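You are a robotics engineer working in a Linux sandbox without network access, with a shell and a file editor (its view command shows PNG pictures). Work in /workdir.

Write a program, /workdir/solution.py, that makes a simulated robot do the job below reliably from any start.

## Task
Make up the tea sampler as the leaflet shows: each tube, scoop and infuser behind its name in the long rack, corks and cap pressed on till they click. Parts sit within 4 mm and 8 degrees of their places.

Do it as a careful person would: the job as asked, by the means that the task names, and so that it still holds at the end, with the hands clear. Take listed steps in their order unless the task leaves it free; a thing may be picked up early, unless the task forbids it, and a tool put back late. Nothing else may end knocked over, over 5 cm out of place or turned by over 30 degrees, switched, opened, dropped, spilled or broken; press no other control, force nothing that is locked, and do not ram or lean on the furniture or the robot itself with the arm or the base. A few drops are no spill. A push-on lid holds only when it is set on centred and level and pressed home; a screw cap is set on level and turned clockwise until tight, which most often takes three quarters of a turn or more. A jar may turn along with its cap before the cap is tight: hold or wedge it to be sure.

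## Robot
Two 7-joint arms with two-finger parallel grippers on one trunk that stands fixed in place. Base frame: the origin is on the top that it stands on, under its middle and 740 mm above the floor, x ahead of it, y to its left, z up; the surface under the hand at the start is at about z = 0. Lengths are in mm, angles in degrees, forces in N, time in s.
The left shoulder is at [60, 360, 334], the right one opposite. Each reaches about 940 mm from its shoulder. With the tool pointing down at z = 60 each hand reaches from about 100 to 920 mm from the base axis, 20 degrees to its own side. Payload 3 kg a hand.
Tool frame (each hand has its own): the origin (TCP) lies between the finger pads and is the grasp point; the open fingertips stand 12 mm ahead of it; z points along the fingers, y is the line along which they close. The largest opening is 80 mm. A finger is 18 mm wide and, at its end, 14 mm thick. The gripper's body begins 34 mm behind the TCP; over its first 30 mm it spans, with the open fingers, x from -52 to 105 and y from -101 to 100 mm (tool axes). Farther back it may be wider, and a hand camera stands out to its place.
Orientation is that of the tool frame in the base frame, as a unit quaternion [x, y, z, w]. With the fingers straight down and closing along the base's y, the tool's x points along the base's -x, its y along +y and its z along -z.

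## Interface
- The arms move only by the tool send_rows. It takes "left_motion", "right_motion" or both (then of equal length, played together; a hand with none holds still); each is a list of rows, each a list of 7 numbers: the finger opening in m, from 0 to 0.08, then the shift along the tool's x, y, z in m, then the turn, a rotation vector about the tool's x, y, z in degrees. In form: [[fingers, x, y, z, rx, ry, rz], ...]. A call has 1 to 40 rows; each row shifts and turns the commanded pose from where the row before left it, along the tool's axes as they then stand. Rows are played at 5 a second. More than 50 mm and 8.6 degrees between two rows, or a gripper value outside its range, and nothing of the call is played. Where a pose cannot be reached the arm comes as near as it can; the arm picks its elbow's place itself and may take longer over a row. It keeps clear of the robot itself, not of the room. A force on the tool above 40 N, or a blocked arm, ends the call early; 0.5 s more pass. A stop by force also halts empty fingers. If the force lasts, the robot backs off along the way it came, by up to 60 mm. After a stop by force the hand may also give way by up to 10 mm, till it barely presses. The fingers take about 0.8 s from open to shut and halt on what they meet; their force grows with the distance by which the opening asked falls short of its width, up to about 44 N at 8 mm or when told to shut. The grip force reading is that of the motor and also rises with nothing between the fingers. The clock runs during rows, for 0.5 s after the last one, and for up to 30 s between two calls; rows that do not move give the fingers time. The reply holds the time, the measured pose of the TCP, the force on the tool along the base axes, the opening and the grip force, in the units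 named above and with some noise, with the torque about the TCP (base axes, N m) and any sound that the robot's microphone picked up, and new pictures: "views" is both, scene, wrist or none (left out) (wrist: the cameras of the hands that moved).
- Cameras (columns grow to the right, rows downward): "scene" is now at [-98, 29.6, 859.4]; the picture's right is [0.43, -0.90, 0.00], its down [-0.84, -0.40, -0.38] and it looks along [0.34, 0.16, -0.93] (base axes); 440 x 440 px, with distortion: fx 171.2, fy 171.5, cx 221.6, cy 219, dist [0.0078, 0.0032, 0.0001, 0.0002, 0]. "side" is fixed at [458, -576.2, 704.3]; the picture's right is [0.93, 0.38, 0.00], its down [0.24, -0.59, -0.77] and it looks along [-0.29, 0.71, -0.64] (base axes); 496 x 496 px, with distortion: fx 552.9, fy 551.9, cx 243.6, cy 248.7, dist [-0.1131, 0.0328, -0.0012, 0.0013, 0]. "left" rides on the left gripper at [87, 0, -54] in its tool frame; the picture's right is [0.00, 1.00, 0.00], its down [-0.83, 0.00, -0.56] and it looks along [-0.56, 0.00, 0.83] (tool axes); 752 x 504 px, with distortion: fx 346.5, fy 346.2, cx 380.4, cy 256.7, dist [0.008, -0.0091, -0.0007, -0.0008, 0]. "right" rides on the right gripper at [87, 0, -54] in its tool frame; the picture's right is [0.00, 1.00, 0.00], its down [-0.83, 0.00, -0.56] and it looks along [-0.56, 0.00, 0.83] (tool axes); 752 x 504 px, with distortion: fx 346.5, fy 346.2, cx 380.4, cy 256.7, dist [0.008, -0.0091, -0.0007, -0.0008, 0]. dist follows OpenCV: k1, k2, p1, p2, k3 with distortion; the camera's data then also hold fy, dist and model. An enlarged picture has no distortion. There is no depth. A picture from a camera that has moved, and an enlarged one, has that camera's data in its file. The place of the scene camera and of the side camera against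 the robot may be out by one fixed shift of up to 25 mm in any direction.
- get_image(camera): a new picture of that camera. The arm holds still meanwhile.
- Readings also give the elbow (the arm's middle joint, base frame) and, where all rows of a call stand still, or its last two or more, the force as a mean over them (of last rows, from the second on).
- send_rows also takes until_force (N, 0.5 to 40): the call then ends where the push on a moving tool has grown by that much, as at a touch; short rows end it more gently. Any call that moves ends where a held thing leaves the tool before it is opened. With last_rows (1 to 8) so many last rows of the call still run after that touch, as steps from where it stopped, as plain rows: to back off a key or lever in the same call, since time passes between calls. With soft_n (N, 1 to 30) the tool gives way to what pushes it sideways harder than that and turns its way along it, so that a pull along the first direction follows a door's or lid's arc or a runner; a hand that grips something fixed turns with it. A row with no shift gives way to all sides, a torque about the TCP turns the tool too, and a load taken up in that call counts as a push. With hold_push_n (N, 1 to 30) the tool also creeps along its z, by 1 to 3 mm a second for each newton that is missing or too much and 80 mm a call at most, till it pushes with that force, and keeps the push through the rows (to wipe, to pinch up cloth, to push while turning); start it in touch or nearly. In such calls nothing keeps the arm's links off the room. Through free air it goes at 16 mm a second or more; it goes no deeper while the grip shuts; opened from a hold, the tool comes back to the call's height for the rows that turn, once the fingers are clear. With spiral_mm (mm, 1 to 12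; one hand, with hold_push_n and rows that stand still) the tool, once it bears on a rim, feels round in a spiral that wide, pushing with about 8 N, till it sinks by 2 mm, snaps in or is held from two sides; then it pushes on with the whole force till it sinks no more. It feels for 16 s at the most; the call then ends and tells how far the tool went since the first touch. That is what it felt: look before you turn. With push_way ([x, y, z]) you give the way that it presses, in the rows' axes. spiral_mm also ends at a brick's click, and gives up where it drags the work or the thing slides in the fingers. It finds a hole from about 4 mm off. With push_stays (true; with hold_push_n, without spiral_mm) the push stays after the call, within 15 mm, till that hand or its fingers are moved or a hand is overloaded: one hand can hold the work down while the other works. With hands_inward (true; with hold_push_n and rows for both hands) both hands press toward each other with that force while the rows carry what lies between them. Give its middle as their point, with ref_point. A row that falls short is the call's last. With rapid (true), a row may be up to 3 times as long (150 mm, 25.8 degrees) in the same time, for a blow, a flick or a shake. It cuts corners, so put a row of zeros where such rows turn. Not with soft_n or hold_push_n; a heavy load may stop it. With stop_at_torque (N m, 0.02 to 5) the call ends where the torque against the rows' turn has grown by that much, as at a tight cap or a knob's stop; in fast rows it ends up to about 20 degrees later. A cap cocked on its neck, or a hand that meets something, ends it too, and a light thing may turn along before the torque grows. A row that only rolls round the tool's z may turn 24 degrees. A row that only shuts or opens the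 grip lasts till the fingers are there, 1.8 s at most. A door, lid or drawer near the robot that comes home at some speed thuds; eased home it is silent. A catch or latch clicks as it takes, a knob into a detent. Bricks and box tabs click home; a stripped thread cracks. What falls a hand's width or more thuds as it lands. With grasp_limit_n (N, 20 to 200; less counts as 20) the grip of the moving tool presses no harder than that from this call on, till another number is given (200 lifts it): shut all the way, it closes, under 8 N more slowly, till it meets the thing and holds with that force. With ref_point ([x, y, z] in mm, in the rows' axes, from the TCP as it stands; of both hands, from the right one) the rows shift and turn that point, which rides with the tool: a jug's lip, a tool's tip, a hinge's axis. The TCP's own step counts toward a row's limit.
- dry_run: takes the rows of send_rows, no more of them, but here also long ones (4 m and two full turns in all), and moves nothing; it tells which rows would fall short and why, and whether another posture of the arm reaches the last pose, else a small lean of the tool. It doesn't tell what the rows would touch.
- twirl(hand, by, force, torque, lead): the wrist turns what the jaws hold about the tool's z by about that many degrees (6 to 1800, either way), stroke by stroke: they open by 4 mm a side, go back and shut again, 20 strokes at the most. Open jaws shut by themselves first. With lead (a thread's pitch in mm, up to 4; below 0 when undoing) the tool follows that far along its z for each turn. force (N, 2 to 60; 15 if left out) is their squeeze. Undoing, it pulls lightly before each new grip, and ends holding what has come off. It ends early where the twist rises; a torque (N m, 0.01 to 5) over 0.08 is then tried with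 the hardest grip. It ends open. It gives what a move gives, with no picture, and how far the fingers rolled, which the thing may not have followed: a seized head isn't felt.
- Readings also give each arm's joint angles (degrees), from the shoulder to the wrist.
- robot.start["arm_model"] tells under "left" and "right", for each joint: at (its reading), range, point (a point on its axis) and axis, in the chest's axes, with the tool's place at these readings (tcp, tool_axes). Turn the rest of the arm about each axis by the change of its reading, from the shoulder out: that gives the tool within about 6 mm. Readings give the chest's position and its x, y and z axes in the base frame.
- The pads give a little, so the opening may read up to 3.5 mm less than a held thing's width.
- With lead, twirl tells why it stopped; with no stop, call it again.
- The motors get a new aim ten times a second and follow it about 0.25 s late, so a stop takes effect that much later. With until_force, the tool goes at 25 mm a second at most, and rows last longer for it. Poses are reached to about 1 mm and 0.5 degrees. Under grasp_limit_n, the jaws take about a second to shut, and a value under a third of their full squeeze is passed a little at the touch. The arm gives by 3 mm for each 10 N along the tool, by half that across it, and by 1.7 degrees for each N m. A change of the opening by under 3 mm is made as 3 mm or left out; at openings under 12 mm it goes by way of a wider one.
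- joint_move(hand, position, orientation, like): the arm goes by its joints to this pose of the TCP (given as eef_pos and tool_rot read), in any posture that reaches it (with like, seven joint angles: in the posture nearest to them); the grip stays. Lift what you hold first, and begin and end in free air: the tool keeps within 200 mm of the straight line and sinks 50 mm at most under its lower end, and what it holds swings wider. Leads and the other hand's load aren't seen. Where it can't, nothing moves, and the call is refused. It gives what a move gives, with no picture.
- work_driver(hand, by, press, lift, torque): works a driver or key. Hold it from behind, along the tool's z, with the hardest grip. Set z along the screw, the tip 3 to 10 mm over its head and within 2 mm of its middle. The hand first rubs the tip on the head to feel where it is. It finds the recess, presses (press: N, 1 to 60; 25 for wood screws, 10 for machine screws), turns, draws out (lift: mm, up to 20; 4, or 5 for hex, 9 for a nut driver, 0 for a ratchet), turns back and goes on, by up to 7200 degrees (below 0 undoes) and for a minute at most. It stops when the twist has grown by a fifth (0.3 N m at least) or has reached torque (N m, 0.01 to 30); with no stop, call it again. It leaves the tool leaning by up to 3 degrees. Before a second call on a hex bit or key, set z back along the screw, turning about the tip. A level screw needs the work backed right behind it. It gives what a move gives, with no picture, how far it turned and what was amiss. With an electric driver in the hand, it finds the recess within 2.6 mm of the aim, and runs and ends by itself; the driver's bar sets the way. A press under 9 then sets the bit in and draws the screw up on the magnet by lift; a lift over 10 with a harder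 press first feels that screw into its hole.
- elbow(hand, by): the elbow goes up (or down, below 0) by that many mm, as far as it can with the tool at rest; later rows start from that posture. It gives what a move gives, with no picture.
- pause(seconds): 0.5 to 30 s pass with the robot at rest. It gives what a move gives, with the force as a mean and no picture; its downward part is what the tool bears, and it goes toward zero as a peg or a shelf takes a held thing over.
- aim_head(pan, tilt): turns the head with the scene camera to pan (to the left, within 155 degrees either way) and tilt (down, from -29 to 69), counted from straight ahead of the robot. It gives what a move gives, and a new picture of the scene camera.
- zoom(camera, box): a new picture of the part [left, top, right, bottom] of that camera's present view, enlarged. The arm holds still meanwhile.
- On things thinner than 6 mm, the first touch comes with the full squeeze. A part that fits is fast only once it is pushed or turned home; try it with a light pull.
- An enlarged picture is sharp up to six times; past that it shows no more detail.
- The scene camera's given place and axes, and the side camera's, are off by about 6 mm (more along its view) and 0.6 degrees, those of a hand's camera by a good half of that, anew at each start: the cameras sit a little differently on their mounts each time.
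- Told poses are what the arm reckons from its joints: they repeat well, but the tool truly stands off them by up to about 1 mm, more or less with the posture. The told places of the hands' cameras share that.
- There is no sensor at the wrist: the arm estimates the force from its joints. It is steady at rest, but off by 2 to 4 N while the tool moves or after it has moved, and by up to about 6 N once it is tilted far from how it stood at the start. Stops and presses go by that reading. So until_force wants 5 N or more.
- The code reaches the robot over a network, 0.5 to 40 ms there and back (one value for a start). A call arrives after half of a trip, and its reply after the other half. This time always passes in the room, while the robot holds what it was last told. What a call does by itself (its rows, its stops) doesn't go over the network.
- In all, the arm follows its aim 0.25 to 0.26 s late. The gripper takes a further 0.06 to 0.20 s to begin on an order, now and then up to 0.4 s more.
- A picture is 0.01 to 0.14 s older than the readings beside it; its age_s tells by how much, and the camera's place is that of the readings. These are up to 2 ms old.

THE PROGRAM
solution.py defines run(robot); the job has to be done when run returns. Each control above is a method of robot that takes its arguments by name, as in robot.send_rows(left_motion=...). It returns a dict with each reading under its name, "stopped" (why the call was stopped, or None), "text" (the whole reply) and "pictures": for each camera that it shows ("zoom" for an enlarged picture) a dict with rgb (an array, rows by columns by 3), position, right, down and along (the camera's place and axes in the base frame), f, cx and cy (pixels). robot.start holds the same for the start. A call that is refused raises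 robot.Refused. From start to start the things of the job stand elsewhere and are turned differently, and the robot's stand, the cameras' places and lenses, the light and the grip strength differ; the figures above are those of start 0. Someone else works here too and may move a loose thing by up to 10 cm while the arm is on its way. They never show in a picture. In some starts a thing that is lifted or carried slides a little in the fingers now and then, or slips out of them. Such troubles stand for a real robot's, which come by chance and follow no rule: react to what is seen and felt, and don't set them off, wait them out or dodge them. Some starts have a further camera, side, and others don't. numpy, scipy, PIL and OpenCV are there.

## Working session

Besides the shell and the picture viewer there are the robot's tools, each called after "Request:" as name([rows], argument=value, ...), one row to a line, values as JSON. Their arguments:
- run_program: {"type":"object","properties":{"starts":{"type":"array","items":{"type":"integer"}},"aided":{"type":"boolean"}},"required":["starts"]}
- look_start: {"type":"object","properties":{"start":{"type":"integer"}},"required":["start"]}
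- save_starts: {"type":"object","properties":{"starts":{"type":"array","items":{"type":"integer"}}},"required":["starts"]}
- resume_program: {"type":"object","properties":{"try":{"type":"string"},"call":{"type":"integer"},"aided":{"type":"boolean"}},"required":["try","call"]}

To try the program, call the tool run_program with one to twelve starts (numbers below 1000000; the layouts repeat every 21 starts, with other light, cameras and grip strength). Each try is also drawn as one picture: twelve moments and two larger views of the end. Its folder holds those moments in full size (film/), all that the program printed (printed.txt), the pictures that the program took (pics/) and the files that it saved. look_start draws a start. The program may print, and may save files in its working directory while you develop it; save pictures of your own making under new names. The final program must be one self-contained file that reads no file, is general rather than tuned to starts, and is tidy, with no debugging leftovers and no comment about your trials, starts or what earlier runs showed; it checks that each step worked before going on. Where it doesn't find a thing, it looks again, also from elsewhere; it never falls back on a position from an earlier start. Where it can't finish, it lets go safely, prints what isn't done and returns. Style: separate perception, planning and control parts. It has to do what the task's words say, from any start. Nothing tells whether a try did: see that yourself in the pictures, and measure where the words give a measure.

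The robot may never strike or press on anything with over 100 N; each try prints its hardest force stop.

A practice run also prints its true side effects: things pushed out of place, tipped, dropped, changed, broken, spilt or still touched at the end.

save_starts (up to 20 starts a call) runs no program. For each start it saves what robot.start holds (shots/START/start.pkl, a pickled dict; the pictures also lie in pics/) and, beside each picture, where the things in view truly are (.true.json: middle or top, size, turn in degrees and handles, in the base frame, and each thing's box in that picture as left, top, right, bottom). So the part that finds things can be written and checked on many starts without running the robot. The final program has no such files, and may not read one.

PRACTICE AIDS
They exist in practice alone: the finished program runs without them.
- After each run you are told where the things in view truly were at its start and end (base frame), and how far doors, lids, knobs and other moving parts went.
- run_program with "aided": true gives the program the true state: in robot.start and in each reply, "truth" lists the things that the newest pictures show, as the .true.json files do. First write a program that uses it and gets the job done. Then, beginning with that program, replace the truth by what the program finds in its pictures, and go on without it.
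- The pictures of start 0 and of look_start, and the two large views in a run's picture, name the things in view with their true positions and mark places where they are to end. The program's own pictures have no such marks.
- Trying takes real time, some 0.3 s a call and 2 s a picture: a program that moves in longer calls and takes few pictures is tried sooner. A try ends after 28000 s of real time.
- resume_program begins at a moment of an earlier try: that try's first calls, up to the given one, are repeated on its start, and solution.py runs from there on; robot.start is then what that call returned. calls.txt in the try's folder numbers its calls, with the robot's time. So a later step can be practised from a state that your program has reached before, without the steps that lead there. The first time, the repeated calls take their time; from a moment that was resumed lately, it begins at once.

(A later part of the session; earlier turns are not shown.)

```bash
cd /workdir && cat dev/src/15_shapes.py dev/src/25_scene.py
```

```text
# ======================================================================== perception: the things' shapes

TEAS = ("mint", "rose", "chamomile", "lavender", "marigold", "cornflower", "rosehip", "cinnamon")
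RACK_TOP, RACK_FLOOR, STAND_TOP, STAND_FLOOR = 42.0, 12.0, 25.0, 6.0
HOLES = {"scoop": (-163.0, 6.5), **{tea: (36.0 * i - 126, 13.5) for i, tea in enumerate(TEAS)},
         "infuser": (163.0, 9.5)}  # place along the rack and radius
BAND_RADIUS, BAND_LOW, BAND_HIGH = 13.3, 70.2, 81.8
# Radius and height of the corners of a stopper's head and plug.
CORK_HEAD = np.array([(10.5, 12.0), (12.4, 13.0), (13.2, 15.0), (13.2, 24.5), (12.9, 25.7), (12.0, 26.7), (10.7, 27.0)])
CORK_PLUG = np.array([(9.7, 0.0), (10.75, 1.2), (10.75, 24.0)])
CAP_HEAD = np.array([(9.7, 9.0), (10.5, 10.0), (10.5, 23.5), (10.1, 24.8), (9.2, 25.7), (8.0, 26.0)])
CAP_PLUG = np.array([(6.3, 0.0), (7.0, 1.0), (7.0, 24.0)])


def pad_outline():
    """The dark pads of the open fingers, in the tool frame."""
    lines = []
    for s in (-1, 1):
        lines += [Outline.line([9, s * 49.5, -2.5], [9, s * 49.5, 8], [0, s, 0], 12),
                  Outline.line([7, s * 48.6, -5.3], [-7, s * 48.6, -5.3], [0, s, 0], 12),
                  Outline.line([9, s * 41.5, 9.7], [9, s * 47.5, 9.7], [0, 0, 1], 6),
                  Outline.line([-9, s * 41.5, -5.15], [-9, s * 46, -5.15], [0, 0, -1], 4),
                  Outline.line([-9, s * 40.3, -3.5], [-9, s * 40.3, -1], [0, -s, 0], 3)]
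    return Outline.join(lines)


def holes_outline(names, count=20):
    """The rims of these holes, in the rack's frame."""
    return Outline.join([Outline.circle(np.array([HOLES[name][0], 0, RACK_TOP]), HOLES[name][1] - 0.1, count)
                         for name in names])


def facing(eye, radius):
    """Bearing of the eye from an upright cylinder, and the half angle of the side that it sees, in radians."""
    return np.arctan2(eye[1], eye[0]), np.arccos(min(radius / max(norm(eye[:2]), 1e-6), 1.0))


def arc(radius, z, angles, lighter):
    """Part of a level circle; `lighter` is (outward, upward)."""
    out = np.stack([np.cos(angles), np.sin(angles), 0 * angles], 1)
    return Outline(radius * out + z * UP, np.cross(UP, out), lighter[0] * out + lighter[1] * UP)


def flanks(eye, radius, low, high, count, dark_inside=True):
    """The two sides of an upright cylinder as seen from `eye`."""
    bearing, half = facing(eye, radius)
    lines = []
    for angle in (bearing - half, bearing + half):
        out = np.array([np.cos(angle), np.sin(angle), 0])
        lines.append(Outline.line(radius * out + low * UP, radius * out + high * UP, out if dark_inside else -out, count))
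    return Outline.join(lines)


def band_outline(eye):
    """A tube's white paper band, in the tube's frame."""
    bearing, half = facing(eye, BAND_RADIUS)
    angles = bearing + 0.93 * half * np.linspace(-1, 1, 21)
    return Outline.join([arc(BAND_RADIUS, BAND_LOW, angles, (0, 1)), arc(BAND_RADIUS, BAND_HIGH, angles, (0, -1)),
                         flanks(eye, BAND_RADIUS, BAND_LOW + 1.5, BAND_HIGH - 1.5, 6, dark_inside=False)])


def silhouette(eye, profile, centre, count=48):
    """The edge of a dark, convex, turned body as seen from `eye`, at even angles about a point inside it."""
    depth = norm(eye - centre)
    sight = (eye - centre) / depth
    aside = np.cross(sight, UP) + [0, 1e-9, 0]
    plane = np.array([aside, np.cross(sight, aside)]) / norm(aside)
    body = np.concatenate([ring(radius, z, 48) for radius, z in profile]) - centre
    flat = body @ plane.T * (depth / (depth - body @ sight))[:, None]
    rays, normals = ring(1, 0, count)[:, :2], ring(1, 0, 180)[:, :2]
    lengths = (flat @ normals.T).max(0) / np.maximum(rays @ normals.T, 1e-6)
    out = normals[lengths.argmin(1)] @ plane
    return Outline(centre + lengths.min(1)[:, None] * rays @ plane, np.cross(sight, out), out)


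def stopper_outline(head, plug, dark_plug):
    """The outline of a stopper's dark head and of what shows of its plug, in the stopper's frame."""
    def outline(eye):
        centre = 17.0 * UP
        wide, narrow = silhouette(eye, head, centre), silhouette(eye, plug, centre)
        beyond = norm(narrow.points - centre) > norm(wide.points - centre)
        wide.points[beyond], wide.along[beyond], wide.lighter[beyond] = (
            narrow.points[beyond], narrow.along[beyond], narrow.lighter[beyond] * dark_plug)
        return wide
    return outline


def looks_in(eye, height):
    """Whether the eye is high enough to see into an opening at this height."""
    return eye[2] - height > 0.4 * norm(eye[:2])


def scoop_outline(eye):
    """The edge of the scoop's dark hollow, in the scoop's frame: its mouth faces x. It shows only from above."""
    out = ring(1.0, 0, 48)
    points = 11.35 * out
    points[:, 2] = np.minimum(118.3 - 2.5 * points[:, 0], 108.0)
    along = np.roll(points, -1, 0) - np.roll(points, 1, 0)
    return Outline(points, along / norm(along)[:, None], out * looks_in(eye, 108))


def infuser_outline(eye):
    """The edge of the infuser's dark bore, in the infuser's frame."""
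    rim = Outline.circle(100 * UP, 7.5)
    return replace(rim, lighter=rim.lighter * looks_in(eye, 100))


def seen_from(view, shape, position, axes):
    """The outline `shape(eye)` of a thing with this pose."""
    return shape((view.position - position) @ axes).placed(position, axes)


def calibrate(views, rack_pose):
    """How a hand's camera sits on its mount, from the open fingers' pads and several views of the empty rack.

    The fit's values are the mount, the rack's pose, and small shifts for what the arm reckons amiss.
    """
    pads, holes = pad_outline(), holes_outline(TEAS, 12)
    fingers = copy.copy(views[0])
    fingers.grey = np.median([view.grey for view in views], 0).astype(np.float32)
    fingers.free = np.ones_like(fingers.free)
    on_fingers = Outline.join([pads] * 3).placed(fingers.tcp, fingers.tool_axes)

    def pads_only(values, view):
        view.set_mount(values)
        return on_fingers

    spread = [4, 4, 7, 0.3, 0.3, 0.3]
    mount = max((fit_outline([fingers], pads_only, [*shift, 0, 0, 0], spread, (14, 8, 4, 2), faint=6)
                 for shift in itertools.product((0, -3.5, 3.5, -7, 7), (0, -3.5, 3.5, -7, 7), (0, -7, 7))),
                key=lambda fit: fit.support).values

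    def model(values, view):
        view.set_mount(values[:6])
        if view is fingers:
            return on_fingers
        wobble = values[10:].reshape(-1, 3)[views.index(view)]
        return holes.placed(at_height(values[6:8], values[9]) + wobble, turn_z(values[8]))

    fit = fit_outline([fingers] + views, model, np.r_[mount, rack_pose, np.zeros(1 + 3 * len(views))],
                      spread + [10, 10, 3, 0.7] + [0.4] * 3 * len(views), (12, 9, 6, 4, 3, 2, 2))
    for view in views:
        view.set_mount(fit.values[:6])
    return fit


def right_way_round(views, pose):
    """The rack's pose with its x towards the wider end hole."""
    ends = holes_outline(("scoop", "infuser"), 30)
    fits = [fit_outline(views, lambda values, view: ends.placed(at_height(values, 0), turn_z(values[2])),
                        np.add(pose, [0, 0, turn]), [0.3, 0.3, 0.1], (2, 2)) for turn in (0, 180)]
    note("way round", [round(fit.support, 2) for fit in fits])
    return np.array([pose[0], pose[1], wrap(pose[2] + 180 * (fits[1].support > fits[0].support))])


# ======================================================================== perception: what is known of the scene

@dataclass(eq=False)
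class Kind:
    """A kind of part. Heights count from its foot."""
    height: float
    radius: float
    opaque: float  # it hides what is behind it up to this height
    grip: float  # where the TCP takes it
    outline: callable
    image: str  # the picture's channel in which its outline stands out
    plug: float = 0.0  # how deep it goes into what it stoppers
    stuffs: tuple = ()  # what a stopper's head and plug are made of
    lies: tuple = (90,)  # its tilts when it lies: on its side, or tipped onto its plug


TUBE = Kind(100.0, 13.0, BAND_HIGH, 90.0, band_outline, "white")
KINDS = {**{tea: TUBE for tea in TEAS},
         "scoop": Kind(108.0, 13.5, 108.0, 89.0, scoop_outline, "grey"),
         "infuser": Kind(100.0, 9.0, 100.0, 90.0, infuser_outline, "grey"),
         "cork": Kind(27.0, 13.5, 27.0, 24.0, stopper_outline(CORK_HEAD, CORK_PLUG, False), "yellow", 11.0,
                      ("stained wood", "bare cork"), (90, 75)),
         "cap": Kind(26.0, 10.5, 26.0, 20.0, stopper_outline(CAP_HEAD, CAP_PLUG, True), "warmth", 9.0, ("rubber", "rubber"))}
ROBOT_BLOCKS = (
    [Block(np.array([60.0, y, 65]), (0, 0, 65), radius=62) for y in (-360, 360)]
    + [Block(np.array([60.0, y, 0]), (0, 0, 10), radius=78) for y in (-360, 360)]
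    + [Block(np.array([-25.0, y, 20]), (40, 60, 40), radius=32) for y in (-360, 360)]
    + [Block(np.array([0.0, 0, 0]), (0, 0, 40), radius=52), Block(np.array([-15.0, 0, 85]), (82, 26, 10), radius=6),
       Block(np.array([-60.0, 0, 475]), (12, 8, 385), turn_by([0, -8.5, 0]), 10),
       Block(np.array([-110.0, 0, 860]), (0, 0, 0), radius=90)])
# The robot keeps its hands out of a wide zone round the foot of each arm.
ZONES = {hand: [Can(np.array([65.5, 354.0 * side]), -50, 144, 87.5, coat) for side, coat in ((own, 12.5), (-own, 18))]
         for hand, own in zip(HANDS, (1, -1))}
BEHIND_MAST = Block(np.array([-560.0, 0, 500]), (500, 1, 800))  # no arm reaches round the back of the mast
TOP = Block(np.array([300.0, 0, -100]), (900, 1500, 100))
WALL = Block(np.array([880.0, 0, 0]), (200, 1500, 1500))
LOW_AIR = Block(np.array([300.0, 0, 0]), (900, 1500, 130))  # all that stands on the table, but for the leaflets
ANY_LEAFLET = Block(np.array([680.0, 0, 0]), (200, 1500, 270))


@dataclass(eq=False)
class Place:
    """Where a part is, or is to go: in or over a hole of the rack, in a stand, or on the table."""
    foot: np.ndarray
    yaw: float = 0.0  # where the scoop's mouth faces, or where a lying part's top points
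    hole: str = None
    depth: float = 0.0  # how far under a rim the foot is
    tilt: int = 0  # about 90 if it lies, 180 if it stands on its head

    @property
    def lying(self):
        return 0 < self.tilt < 180

    @property
    def axes(self):
        return turn_z(self.yaw) @ turn_by([0, self.tilt, 0])

    def points_like(self, other):
        return self.axes[:, 2] @ other.axes[:, 2] > 0.9


def on_table(kind, spot, tilt=0, yaw=0.0):
    """The place of a part that rests on the table with its middle over this spot."""
    place = Place(None, yaw, tilt=tilt)
    place.foot = at_height(spot, kind.radius if place.lying else kind.height / 2) - kind.height / 2 * place.axes[:, 2]
    return place


@dataclass(eq=False)
class Part:
    name: str
    place: Place
    flaw: str = None  # what is amiss with it though it is in its place

    @property
    def kind(self):
        return KINDS[self.name]

    @property
    def middle(self):
        return self.place.foot + self.place.axes[:, 2] * self.kind.height / 2

    def body(self, height):
        foot, axes, radius = self.place.foot, self.place.axes, self.kind.radius + 0.5
        if self.place.tilt:
            return Block(foot + axes[:, 2] * height / 2, (radius, radius, height / 2), axes)
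        return Can(foot, foot[2], foot[2] + height, radius)


class Scene:
    def __init__(self):
        self.rack, self.ground, self.parts = None, None, []
        self.stands, self.leaflets = [], [ANY_LEAFLET]
        self.barred = []  # (hand, tcp, axes) that the robot would not go to
        self.drawn = set()  # the numbers of the stands that have been drawn back

    def seat(self, hole, stopper=None):
        """The place in this hole of the rack or, for a stopper, on what stands in it."""
        rim, depth = (RACK_FLOOR + 100, KINDS[stopper].plug) if stopper else (RACK_TOP, RACK_TOP - RACK_FLOOR)
        foot = turn_z(self.rack[2]) @ [HOLES[hole][0], 0, 0] + at_height(self.rack, rim - depth)
        return Place(foot, self.rack[2] - 90, hole, depth)

    def at(self, hole, stopper=False):
        """The part that stands in this hole, or the stopper on it, or None."""
        return next((part for part in self.parts if part.place.hole == hole and bool(part.kind.plug) == stopper), None)

    def named(self, name):
        return [part for part in self.parts if part.name == name]

    def missing(self):
        """The names of the parts that are yet to be found."""
        return [name for name in KINDS if len(self.named(name)) < (len(TEAS) if name == "cork" else 1)]

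    def move_rack(self, pose):
        """Takes the rack, and what stands in it, to be at this pose."""
        turn = turn_z(pose[2] - self.rack[2])
        for part in self.parts:
            if part.place.hole:
                part.place.foot = turn @ (part.place.foot - at_height(self.rack, 0)) + at_height(pose, 0)
                part.place.yaw += pose[2] - self.rack[2]
        self.rack = np.array(pose)

    def stand_of(self, tool):
        return int(np.argmin([stand.distance(tool.place.foot) for stand in self.stands]))

    def draw_stand(self, tool, shift):
        """Takes this tool, and the stand that it is in, to be shifted."""
        number = self.stand_of(tool)
        self.drawn.add(number)
        self.stands[number].centre = self.stands[number].centre + shift
        tool.place = replace(tool.place, foot=tool.place.foot + shift)
        self.ground.update([], self.stands)

    def furniture(self):
        centre, axes = at_height(self.rack, 0), turn_z(self.rack[2])
        return [TOP, WALL, Block(centre, (182, 24, RACK_TOP), axes), Block(centre, (188, 45, 6), axes),
                *self.stands, *self.leaflets]

    def solids(self, without=None):
        return self.furniture() + [part.body(part.kind.height) for part in self.parts if part is not without]

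    def screens(self, without=None):
        return self.furniture()[1:] + ROBOT_BLOCKS + [part.body(part.kind.opaque) for part in self.parts if part is not without]

    def airspace(self):
        """What a travelling arm keeps clear of."""
        return [LOW_AIR, WALL, *self.leaflets]


def locate(views, kind, place, screens, reach):
    """Where a part near `place` is in the views, and the share of its outline that shows there.

    `reach` is how many mm from `place` its edges are sought.
    """
    def placed(values):
        return replace(place, foot=values[:3], yaw=values[3])

    def outline(values, view):
        return seen_from(view, kind.outline, values[:3], placed(values).axes)

    guess = np.array([*place.foot, place.yaw])
    seen = {view: in_sight(view.position, outline(guess, view).points, screens) for view in views}
    views = [view for view in views if seen[view].any()]
    if not views:
        return place, 0.0
    reaches = np.maximum(np.array([reach, 0.9]) * views[-1].scale(place.foot + kind.grip * UP), [3.0, 2.0])
    fit = fit_outline(views, lambda values, view: outline(values, view).where(seen[view]), guess,
                      [4.0, 4.0, 0.7, 15.0 if place.lying else 1.0], np.geomspace(*reaches, 4), kind.image)
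    return placed(fit.values), fit.support


def attitude(views, kind, place):
    """How a part is tilted and turned about its foot at `place`: a fit whose values are a rotation vector."""
    def outline(turn, view):
        return seen_from(view, kind.outline, place.foot, turn_by(turn) @ place.axes)

    return max((fit_outline(views, outline, [0, 0, turn], [3, 3, 15], (12, 8, 5, 3, 2, 2), kind.image) for turn in (0, -20, 20)),
               key=lambda fit: fit.support)


def locate_rack(views, scene, hole, screens):
    """The rack's pose by the rims of this empty hole and those near it, and the share of them that shows there."""
    near = [name for name in HOLES if name == hole or not scene.at(name) and abs(HOLES[name][0] - HOLES[hole][0]) < 80]
    rims = Outline.join([holes_outline([hole], 40), holes_outline(near)])
    rims.points[:, 0] -= HOLES[hole][0]
    guess = np.array([*scene.seat(hole).foot[:2], 0.0, scene.rack[2]])

    def outline(values):
        return rims.placed(values[:3], turn_z(values[3]))

    seen = {view: in_sight(view.position, outline(guess).points, screens) for view in views}
    fit = fit_outline(views, lambda values, view: outline(values).where(seen[view]), guess, [3, 3, 0.7, 0.2], (7, 4, 2, 2))
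    yaw = fit.values[3]
    return np.r_[fit.values[:2] - turn_z(yaw)[:2, 0] * HOLES[hole][0], yaw], fit.support


def read_stands(views, scene):
    """Enters the stands, their tubes and their tools into the scene."""
    stands = find_stands(views)
    places = [stand_places(*stand) for stand in stands]
    scene.stands = [Block(at_height((feet[1] + feet[4]) / 2, 0), (57, 82, STAND_TOP), turn_z(pose[2]))
                    for (pose, _), feet in zip(stands, places)]
    teas = name_teas(views, [foot for feet in places for foot in feet[:4]])
    scene.parts = [Part(tea, Place(foot, depth=STAND_TOP - STAND_FLOOR)) for tea, foot in teas.items()]
    if len(stands) == 2:
        tools = [Place(feet[4], pose[2] + 180, depth=STAND_TOP - STAND_FLOOR)
                 for (pose, _), feet in zip(stands, places)]
        tools.sort(key=lambda place: tint_at(views, place.foot + 100 * UP, 6) @ [-1, 1])  # wood first, then steel
        scene.parts += [Part(name, place) for name, place in zip(("scoop", "infuser"), tools)]


def head_and_plug(kind, place, eye):
    """Where on a plan about a stopper at this place its head shows from the eye, and where its plug."""
    plan = np.pad(grid_of(0.75 * PATCH, 2.0), ((0, 0), (0, 0), (0, 1)), constant_values=PATCH_HEIGHT)
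    heights = np.arange(0.75, kind.height + 1, 1.5)
    way = (eye - PATCH_HEIGHT * UP) / (eye[2] - PATCH_HEIGHT)
    rays = (plan[:, :, None] + (heights - PATCH_HEIGHT)[:, None] * way - place.foot) @ place.axes
    out, along = np.hypot(rays[..., 0], rays[..., 1]), rays[..., 2]
    head = (heights * ((out < kind.radius) & (along > kind.plug) & (along < kind.height))).max(-1)
    plug = (heights * ((out < kind.radius - 3) & (along > 0) & (along < kind.plug + 1))).max(-1)
    return (head > plug).astype(np.float32), (plug > head).astype(np.float32)


def likenesses(views, kind, spot, screens):
    """For each way a stopper can rest, the place near the spot that fits the colours best, and how well (1 at most)."""
    places = [on_table(kind, (0, 0), *rest) for rest in [(0, 0), (180, 0)] + [(90, yaw) for yaw in range(0, 360, 20)]]
    grid, middle = grid_of(PATCH, 2.0), at_height(spot, PATCH_HEIGHT)
    fit, area = np.zeros((len(places),) + grid.shape[:2]), 1e-6
    for view in views:
        shades, shown = shades_around(view, spot)
        if shown[16:25, 16:25].all() and in_sight(view.position, middle[None] + 7 * UP, screens)[0]:
            signs = [resemblance(shades, stuff) * shown for stuff in kind.stuffs]
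            masks = [head_and_plug(kind, place, view.position - at_height(spot, 0)) for place in places]
            weight = view.scale(middle) * (view.position[2] - PATCH_HEIGHT) / norm(view.position - middle)
            fit += weight * np.array([sum(cv2.filter2D(sign, -1, mask) for sign, mask in zip(signs, pair)) for pair in masks])
            area += weight * np.sum(masks) / len(places)
    fit = np.where(norm(grid) < 13, fit / area, -1).reshape(len(places), -1)
    return [(on_table(kind, spot[:2] + grid.reshape(-1, 2)[row.argmax()], place.tilt, place.yaw), row.max())
            for place, row in zip(places, fit)]


def settle_stopper(views, kind, spot, screens, expected=None):
    """How a stopper near this spot rests on the table, and the share of its outline that shows so; 0 if there is none."""
    guesses = [(place, likeness + 0.12 * bool(expected and place.points_like(expected)))
               for place, likeness in likenesses(views, kind, spot, screens)]
    best = max(likeness for _, likeness in guesses)
    if best < 0.2:
        return guesses[0][0], 0.0
    found = [(*locate(views, kind, place, screens, 4.0), likeness) for place, likeness in guesses if likeness > best - 0.18]
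    place, support, _ = max(found, key=lambda entry: entry[1] + entry[2])

    def resting(place, tilt):
        return on_table(kind, place.foot + kind.height / 2 * place.axes[:, 2], tilt, place.yaw)

    if place.lying:
        usual = expected.tilt if expected and expected.lying else 90
        place, support = max((locate(views, kind, resting(place, tilt), screens, 2.5) for tilt in kind.lies),
                             key=lambda entry: entry[1] + 0.06 * (entry[0].tilt == usual))
    return resting(place, place.tilt), support


def read_stoppers(views, scene):
    """Enters the corks and the cap on the table into the scene, in place of those known before."""
    scene.parts = [part for part in scene.parts if part.place.hole or not part.kind.plug]

    def room(spot):
        return least_distance(at_height(spot, 8)[None], scene.solids()[1:] + ROBOT_BLOCKS)

    for spot, mark in find_blobs(views):
        names = [name for name in ("cork", "cap") if name in scene.missing()]
        if names and room(spot) > 3:
            name, place, support = max(((name, *settle_stopper(views, KINDS[name], spot, scene.screens())) for name in names),
                                       key=lambda entry: entry[2])
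            note("stopper", name, spot.round(), place.tilt, round(mark, 2), round(support, 2))
            if support > max(1.08 - mark, 0.55) and room(Part(name, place).middle) > 5:
                scene.parts.append(Part(name, place))
    scene.ground.update(views, scene.solids()[2:] + ROBOT_BLOCKS)
```

```bash
cd /workdir && cp -r dev/src dev/src_bak11 && ls; ls runs | tail -15; cat dev/sub.py; cat dev/log.py; cat dev/calls.py; cat dev/drop2.py
```

```text
dev
pics
runs
shots
solution.py
start0
v
025_start125
025_start64
025_start68
025_start71
025_start96
026_start100
026_start101
026_start111
026_start138
026_start84
026_start86
026_start88
026_start91
026_start93
026_start98
def sub(p,a,b,n=1):
    p='/workdir/dev/src/'+p+('' if p.endswith('.py') else '.py')
    s=open(p).read(); assert s.count(a)==n,(p,a,s.count(a)); open(p,'w').write(s.replace(a,b))


# ---- development logging
import pickle as _pk, time as _tm, os as _os
class _Spy:
    def __init__(s, robot):
        s._r = robot; s.Refused = robot.Refused; s.start = robot.start; s.log = []
        s._keep('start', {}, robot.start)
    def _keep(s, name, k, r):
        d = {a: b for a, b in r.items() if a != 'pictures'}
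        d['pics'] = {c: {a: b for a, b in p.items() if a != 'rgb'} for c, p in r.get('pictures', {}).items()}
        s.log.append((name, k, d, getattr(s, 'tag', None)))
    def __getattr__(s, name):
        if name.startswith('_') or name == 'tag': raise AttributeError(name)
        f = getattr(s._r, name)
        def call(**k):
            try: r = f(**k)
            except s.Refused as e:
                note('REFUSED', name, e); s.log.append((name, k, {'refused': str(e), 'pics': {}}, None)); raise
            s._keep(name, k, r)
            if r.get('stopped') and 'as was asked' not in r['stopped']: note('STOPPED', name, r['stopped'][:120])
            if r.get('heard') and r['heard'] != 'snap': note('HEARD', r['heard'])
            if 'out of reach' in r['text'] or 'fall short' in r['text']: note('SHORT', [l[:200] for l in r['text'].split('\n') if 'short' in l])
            if name == 'joint_move' and np.abs(np.array(r[k['hand'] + '_joint angles']) - k['like']).max() > 15: note('POSTURE', np.round(k['like']), np.round(r[k['hand'] + '_joint angles']))
            return r
        return call
_notes = []; _spy = []
def note(*a):
    _notes.append('%d %s' % (len(_spy[0].log) - 1, ' '.join(str(x) for x in a))); open('notes.txt', 'a').write(_notes[-1] + '\n')
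_run = run
def run(robot):
    np.set_printoptions(suppress=True, linewidth=200); spy = _Spy(robot); _spy[:] = [spy]; t = _tm.time(); c = _tm.process_time()
    try: _run(spy)
    finally:
        _pk.dump(spy.log, open('log.pkl', 'wb')); note('real', round(_tm.time() - t), 'cpu', round(_tm.process_time() - c))
import pickle,sys,numpy as np
log=pickle.load(open(sys.argv[1]+'/log.pkl','rb')); np.set_printoptions(suppress=True,linewidth=200)
base=set(l.split(':')[0] for l in log[0][2]['text'].split('\n'))
for i in range(int(sys.argv[2]),min(int(sys.argv[3])+1,len(log))):
    n,k,r,t=log[i]
    if 'refused' in r: print(i,n,r['refused']); continue
    if 'time_s' not in r: print(i,n,r['text'][-150:].replace('\n',' ')); continue
    h=k.get('hand') or ('left' if 'left_motion' in k else 'right'); m=np.array(k.get(h+'_motion',[[0]*7]))
    extra=[l for l in r['text'].split('\n') if l.split(':')[0] not in base and 'mean force' not in l and 'joints allow' not in l and 'picture' not in l]
    print(i,h[0],n[:4],len(m),'t',r['time_s'],r[h+'_eef_pos'],'F',r[h+'_ft_force'],'w',r[h+'_width'],r[h+'_finger_force'],[e[:70] for e in extra] or '')


_take, _feel, _state = Worker.take, Worker.feel_in, {'corks': 0, 'puts': 0}
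def _take2(self, part, hold, stance):
    _take(self, part, hold, stance); _state['part'] = part
    if part.name == 'cork' and not part.place.tilt and stance.mark > .5:
        _state['corks'] += 1
        if _state['corks'] in (3, 5, 7):
            g = self.rig; p = g.aim[hold.hand][0]
            g.line(hold.hand, p - [0, 0, self.rng.uniform(20, 90)]); g.line(hold.hand, p, opening=hold.opening + 10, step=15); self.held = None
            note('DROP', part.place.foot.round()); raise Setback('test drop')
def _feel2(self, hand, depth, tcp, axes):
    part, hold, _ = self.held
    if part.name == 'cork' and depth == 11:
        _state['puts'] += 1
        if _state['puts'] in (1, 2) and abs(hold.lean) < 31:
            a = (17, -15)[_state['puts'] - 1]; R = turn_by(a * axes[:, 1]); foot = tcp - (hold.grip - 8) * UP
            note('TILT', a); return _feel(self, hand, depth, foot + R @ (tcp - foot), R @ axes)
    return _feel(self, hand, depth, tcp, axes)
Worker.take, Worker.feel_in = _take2, _feel2
```

```bash
cd /workdir && grep -n -A70 "CARRY scoop" runs/026_start84/notes.txt | cut -c1-150 | head -120; echo ------; grep -n -A25 "CARRY scoop" runs/026_start100/notes.txt | cut -c1-170 | head -50
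```

```text
442:774 CARRY scoop [247. 518.   6.] to scoop ('left', -55, False, (0, 0)) -120.0 -120.0 0.2 1.0 0.0
443-774 route right 2
444-776 route left 2
445-779 see scoop [ 0.1  0.1 -0.2] 1.0
446-782 see scoop [-0.1  0.1 -0.2] 0.79
447-786 grip 24.8 [-0.5 -0.4  0.7] [ 0.36 -1.09  0.61] 31.3
448-788 route left 1
449-790 rack [ 0.6 -0.1  0. ] 1.0
450-794 rack [0. 0. 0.] 0.0
451-796 feel (0.0, 0.0) [-0.3 -0.1 38.4] [ 0.  -0.6  1.2]
452-799 feel (-1.7, 0.0) [-0.7 -1.5 38.2] [ 1.  -0.2 -0.4]
453-802 feel (1.7, 0.0) [ 1.1  1.5 38.6] [ 0.9 -1.9  1.6]
454-805 feel (-0.8, -1.6) [ 1.4 -1.5 38.4] [ 0.3 -1.7  1.6]
455-808 feel (-0.8, 1.6) [-1.7  0.4 38.2] [ 0.7 -2.5  2.1]
456-811 feel (0.8, -1.6) [ 1.7 -0.5 38.5] [ 0.1 -2.1  0.5]
457-814 feel (0.8, 1.6) [-0.5  1.7 38.5] [ 1.5 -0.8  1.8]
458-817 feel (-2.6, -1.6) [ 0.5 -3.  38.4] [ 0.4 -1.6  0.8]
459-820 feel (-2.6, 1.6) [-2.5 -1.4 38.1] [ 1.7 -1.7  2. ]
460-823 feel (2.6, -1.6) [ 2.7  0.8 38.5] [ 1.4 -0.5  2. ]
461-826 feel (2.6, 1.6) [-0.1  2.6 38.6] [ 1.1 -0.8  1.5]
462-829 feel (-3.4, 0.0) [-1.7 -2.9 38. ] [ 0.5 -1.2  2.1]
463-832 feel (3.4, 0.0) [ 1.4  2.4 38.6] [ 1.1 -1.3  0.2]
464-835 feel (0.0, -3.2) [ 2.2 -2.2 38.5] [ 0.2 -1.7  1. ]
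465-838 feel (0.0, 3.2) [-2.7  1.3 38.6] [ 0.2 -1.9  2.7]
466-841 feel (-1.7, -3.2) [ 1.8 -3.5 38.6] [ 0.9 -0.9  1. ]
467-844 feel (-1.7, 3.2) [-3.9 -0.4 38.3] [ 0.5 -1.8  1. ]
468-847 feel (1.7, -3.2) [ 2.8 -1.1 38.6] [ 2.3 -1.8  1.6]
469-850 feel (1.7, 3.2) [-1.3  2.8 38.7] [ 0.2 -1.2  1.9]
470-853 feel (-4.2, -1.6) [-1.4 -5.1 38.3] [ 0.  -1.6  1.7]
471-856 feel (-4.2, 1.6) [-3.9 -4.1 37.9] [ 0.5 -0.7  1.2]
472-859 feel (4.2, -1.6) [ 3.3  2.1 38.5] [ 0.3 -0.6  1.2]
473-862 feel (4.2, 1.6) [ 0.6  3.  38.3] [ 0.5 -1.4  1.5]
474-865 feel (-5.1, 0.0) [-3.3 -5.3 38. ] [ 1.1 -0.3  1.9]
475-868 feel (5.1, 0.0) [ 2.4  3.  38.5] [ 1.  -1.3  0.4]
476-871 feel (-3.4, -3.2) [ 0.6 -5.6 38.6] [ 1.3 -0.8  2.8]
477-874 feel (-3.4, 3.2) [-4.9 -2.6 37.7] [ 0.6 -1.7  2.1]
478-877 feel (3.4, -3.2) [ 4.3 -0.7 38.4] [ 1.3 -1.1  1.4]
479-880 feel (3.4, 3.2) [-1.9  3.1 38.4] [ 0.8 -1.6  0. ]
480-883 feel (-0.8, -4.8) [ 2.6 -4.6 38.4] [-0.1 -0.8  1.7]
481-886 feel (-0.8, 4.8) [-5.5 -0.1 38.3] [-0.6 -2.   2.1]
482-889 feel (0.8, -4.8) [ 4.1 -2.9 38.6] [ 0.4 -0.5  1.9]
483-892 feel (0.8, 4.8) [-4.1  1.7 38.3] [ 0.9 -1.7  1.3]
484-895 feel (-6.0, -1.6) [-2.9 -7.1 38.1] [ 0.  -1.4  1.2]
485-898 feel (-6.0, 1.6) [-5.5 -5.6 37.7] [ 1.  -0.6  1.8]
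486-899 SETBACK ('scoop', 'scoop') the part doesn't go in
487-901 route left 1
488-907 feel (0.0, 0.0) [ 0.1  0.4 28.2] [ 0.7 -1.8  1.9]
489-910 feel (-1.7, 0.0) [-0.5 -0.9 28.2] [ 0.5 -2.   4. ]
490-913 feel (1.7, 0.0) [ 0.9  1.1 28.1] [ 0.7 -1.9  1.9]
491-916 feel (-0.8, -1.6) [ 0.6 -1.1 28.3] [ 1.8 -2.4  1.5]
492-919 feel (-0.8, 1.6) [-1.7  0.4 28.3] [ 1.4 -3.1  0.2]
493-922 feel (0.8, -1.6) [ 2.1  0.1 28.3] [ 0.9 -1.5  1.1]
494-925 feel (0.8, 1.6) [-0.7  2.  28.2] [ 0.9 -1.9  1.6]
495-928 feel (-2.6, -1.6) [ 0.  -2.7 28. ] [ 0.9 -1.   1. ]
496-931 feel (-2.6, 1.6) [-2.5 -0.7 28. ] [ 0.6 -2.3  3.3]
497-934 feel (2.6, -1.6) [ 2.8  1.7 28.2] [ 0.  -1.7  1.3]
498-937 feel (2.6, 1.6) [ 0.   3.1 28.1] [ 1.1 -1.9  0. ]
499-940 feel (-3.4, 0.0) [-1.9 -2.7 27.8] [ 1.  -1.5 -0.2]
500-943 feel (3.4, 0.0) [ 2.   2.8 28.2] [ 0.2 -1.7  1.9]
501-946 feel (0.0, -3.2) [ 2.5 -1.5 28.1] [ 0.3 -1.7  1.3]
502-949 feel (0.0, 3.2) [-2.6  2.1 28.3] [ 1.  -1.3  0.7]
503-952 feel (-1.7, -3.2) [ 1.4 -2.5 28.1] [ 0.7 -1.4  1.2]
504-955 feel (-1.7, 3.2) [-3.7  0.6 28. ] [ 0.8 -1.7  3. ]
505-958 feel (1.7, -3.2) [ 3.3 -0.3 28.2] [ 0.2 -1.1  0.3]
506-961 feel (1.7, 3.2) [-2.   3.4 28. ] [ 0.4 -0.9  0.7]
507-964 feel (-4.2, -1.6) [-0.8 -3.7 27.9] [ 0.2 -1.4  1.1]
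508-967 feel (-4.2, 1.6) [-3.4 -2.1 27.8] [ 0.6 -1.9  3. ]
509-970 feel (4.2, -1.6) [ 3.9  3.  28.1] [ 0.5 -1.3  2.1]
510-973 feel (4.2, 1.6) [ 1.1  4.6 28.2] [-0.1 -1.5  0.5]
511-976 feel (-5.1, 0.0) [-3.  -3.7 27.7] [ 0.1 -1.   0.9]
512-979 feel (5.1, 0.0) [ 2.8  4.6 27.9] [ 0.9 -1.3  0.6]
------
382:711 CARRY scoop [257. 521.   6.] to scoop ('left', -30, False, (0, 0)) -120.0 -120.0 0.2 1.0 0.0
383-711 route right 2
384-713 route left 2
385-716 see scoop [ 0.6 -0.4 -0.1] 0.94
386-719 see scoop [-0.3 -0.1  0. ] 0.9
387-723 grip 24.7 [-0.4  0.1 -0.3] [-0.37  0.88 -1.35] 41.5
388-725 route left 4
389-730 rack [0.2 0.  0. ] 1.0
390-734 rack [0. 0. 0.] 0.0
391-736 feel (0.0, 0.0) [-0.6 -0.2  0.5] [-1.2 -0.9 -4. ]
392-739 see scoop [ 2.7 -0.3  0.2] 0.35
393-740 SETBACK ('scoop', 'scoop') the scoop is not where it was put
394-740 route left 1
395-742 route left 4
396-747 route left 2
397-750 route left 1
398-751 route right 1
399-753 route right 1
400-755 route right 1
401-757 stopper cap [163.  -5.] 90 0.6 0.97
402-757 again 18 [([160.0, -4.0, 10.0], 90)]
403-757 SETBACK ('scoop', 'scoop') no scoop found that can be brought to its place
404-757 route right 2
405-759 route left 2
406-762 route left 1
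407-764 route left 1
```

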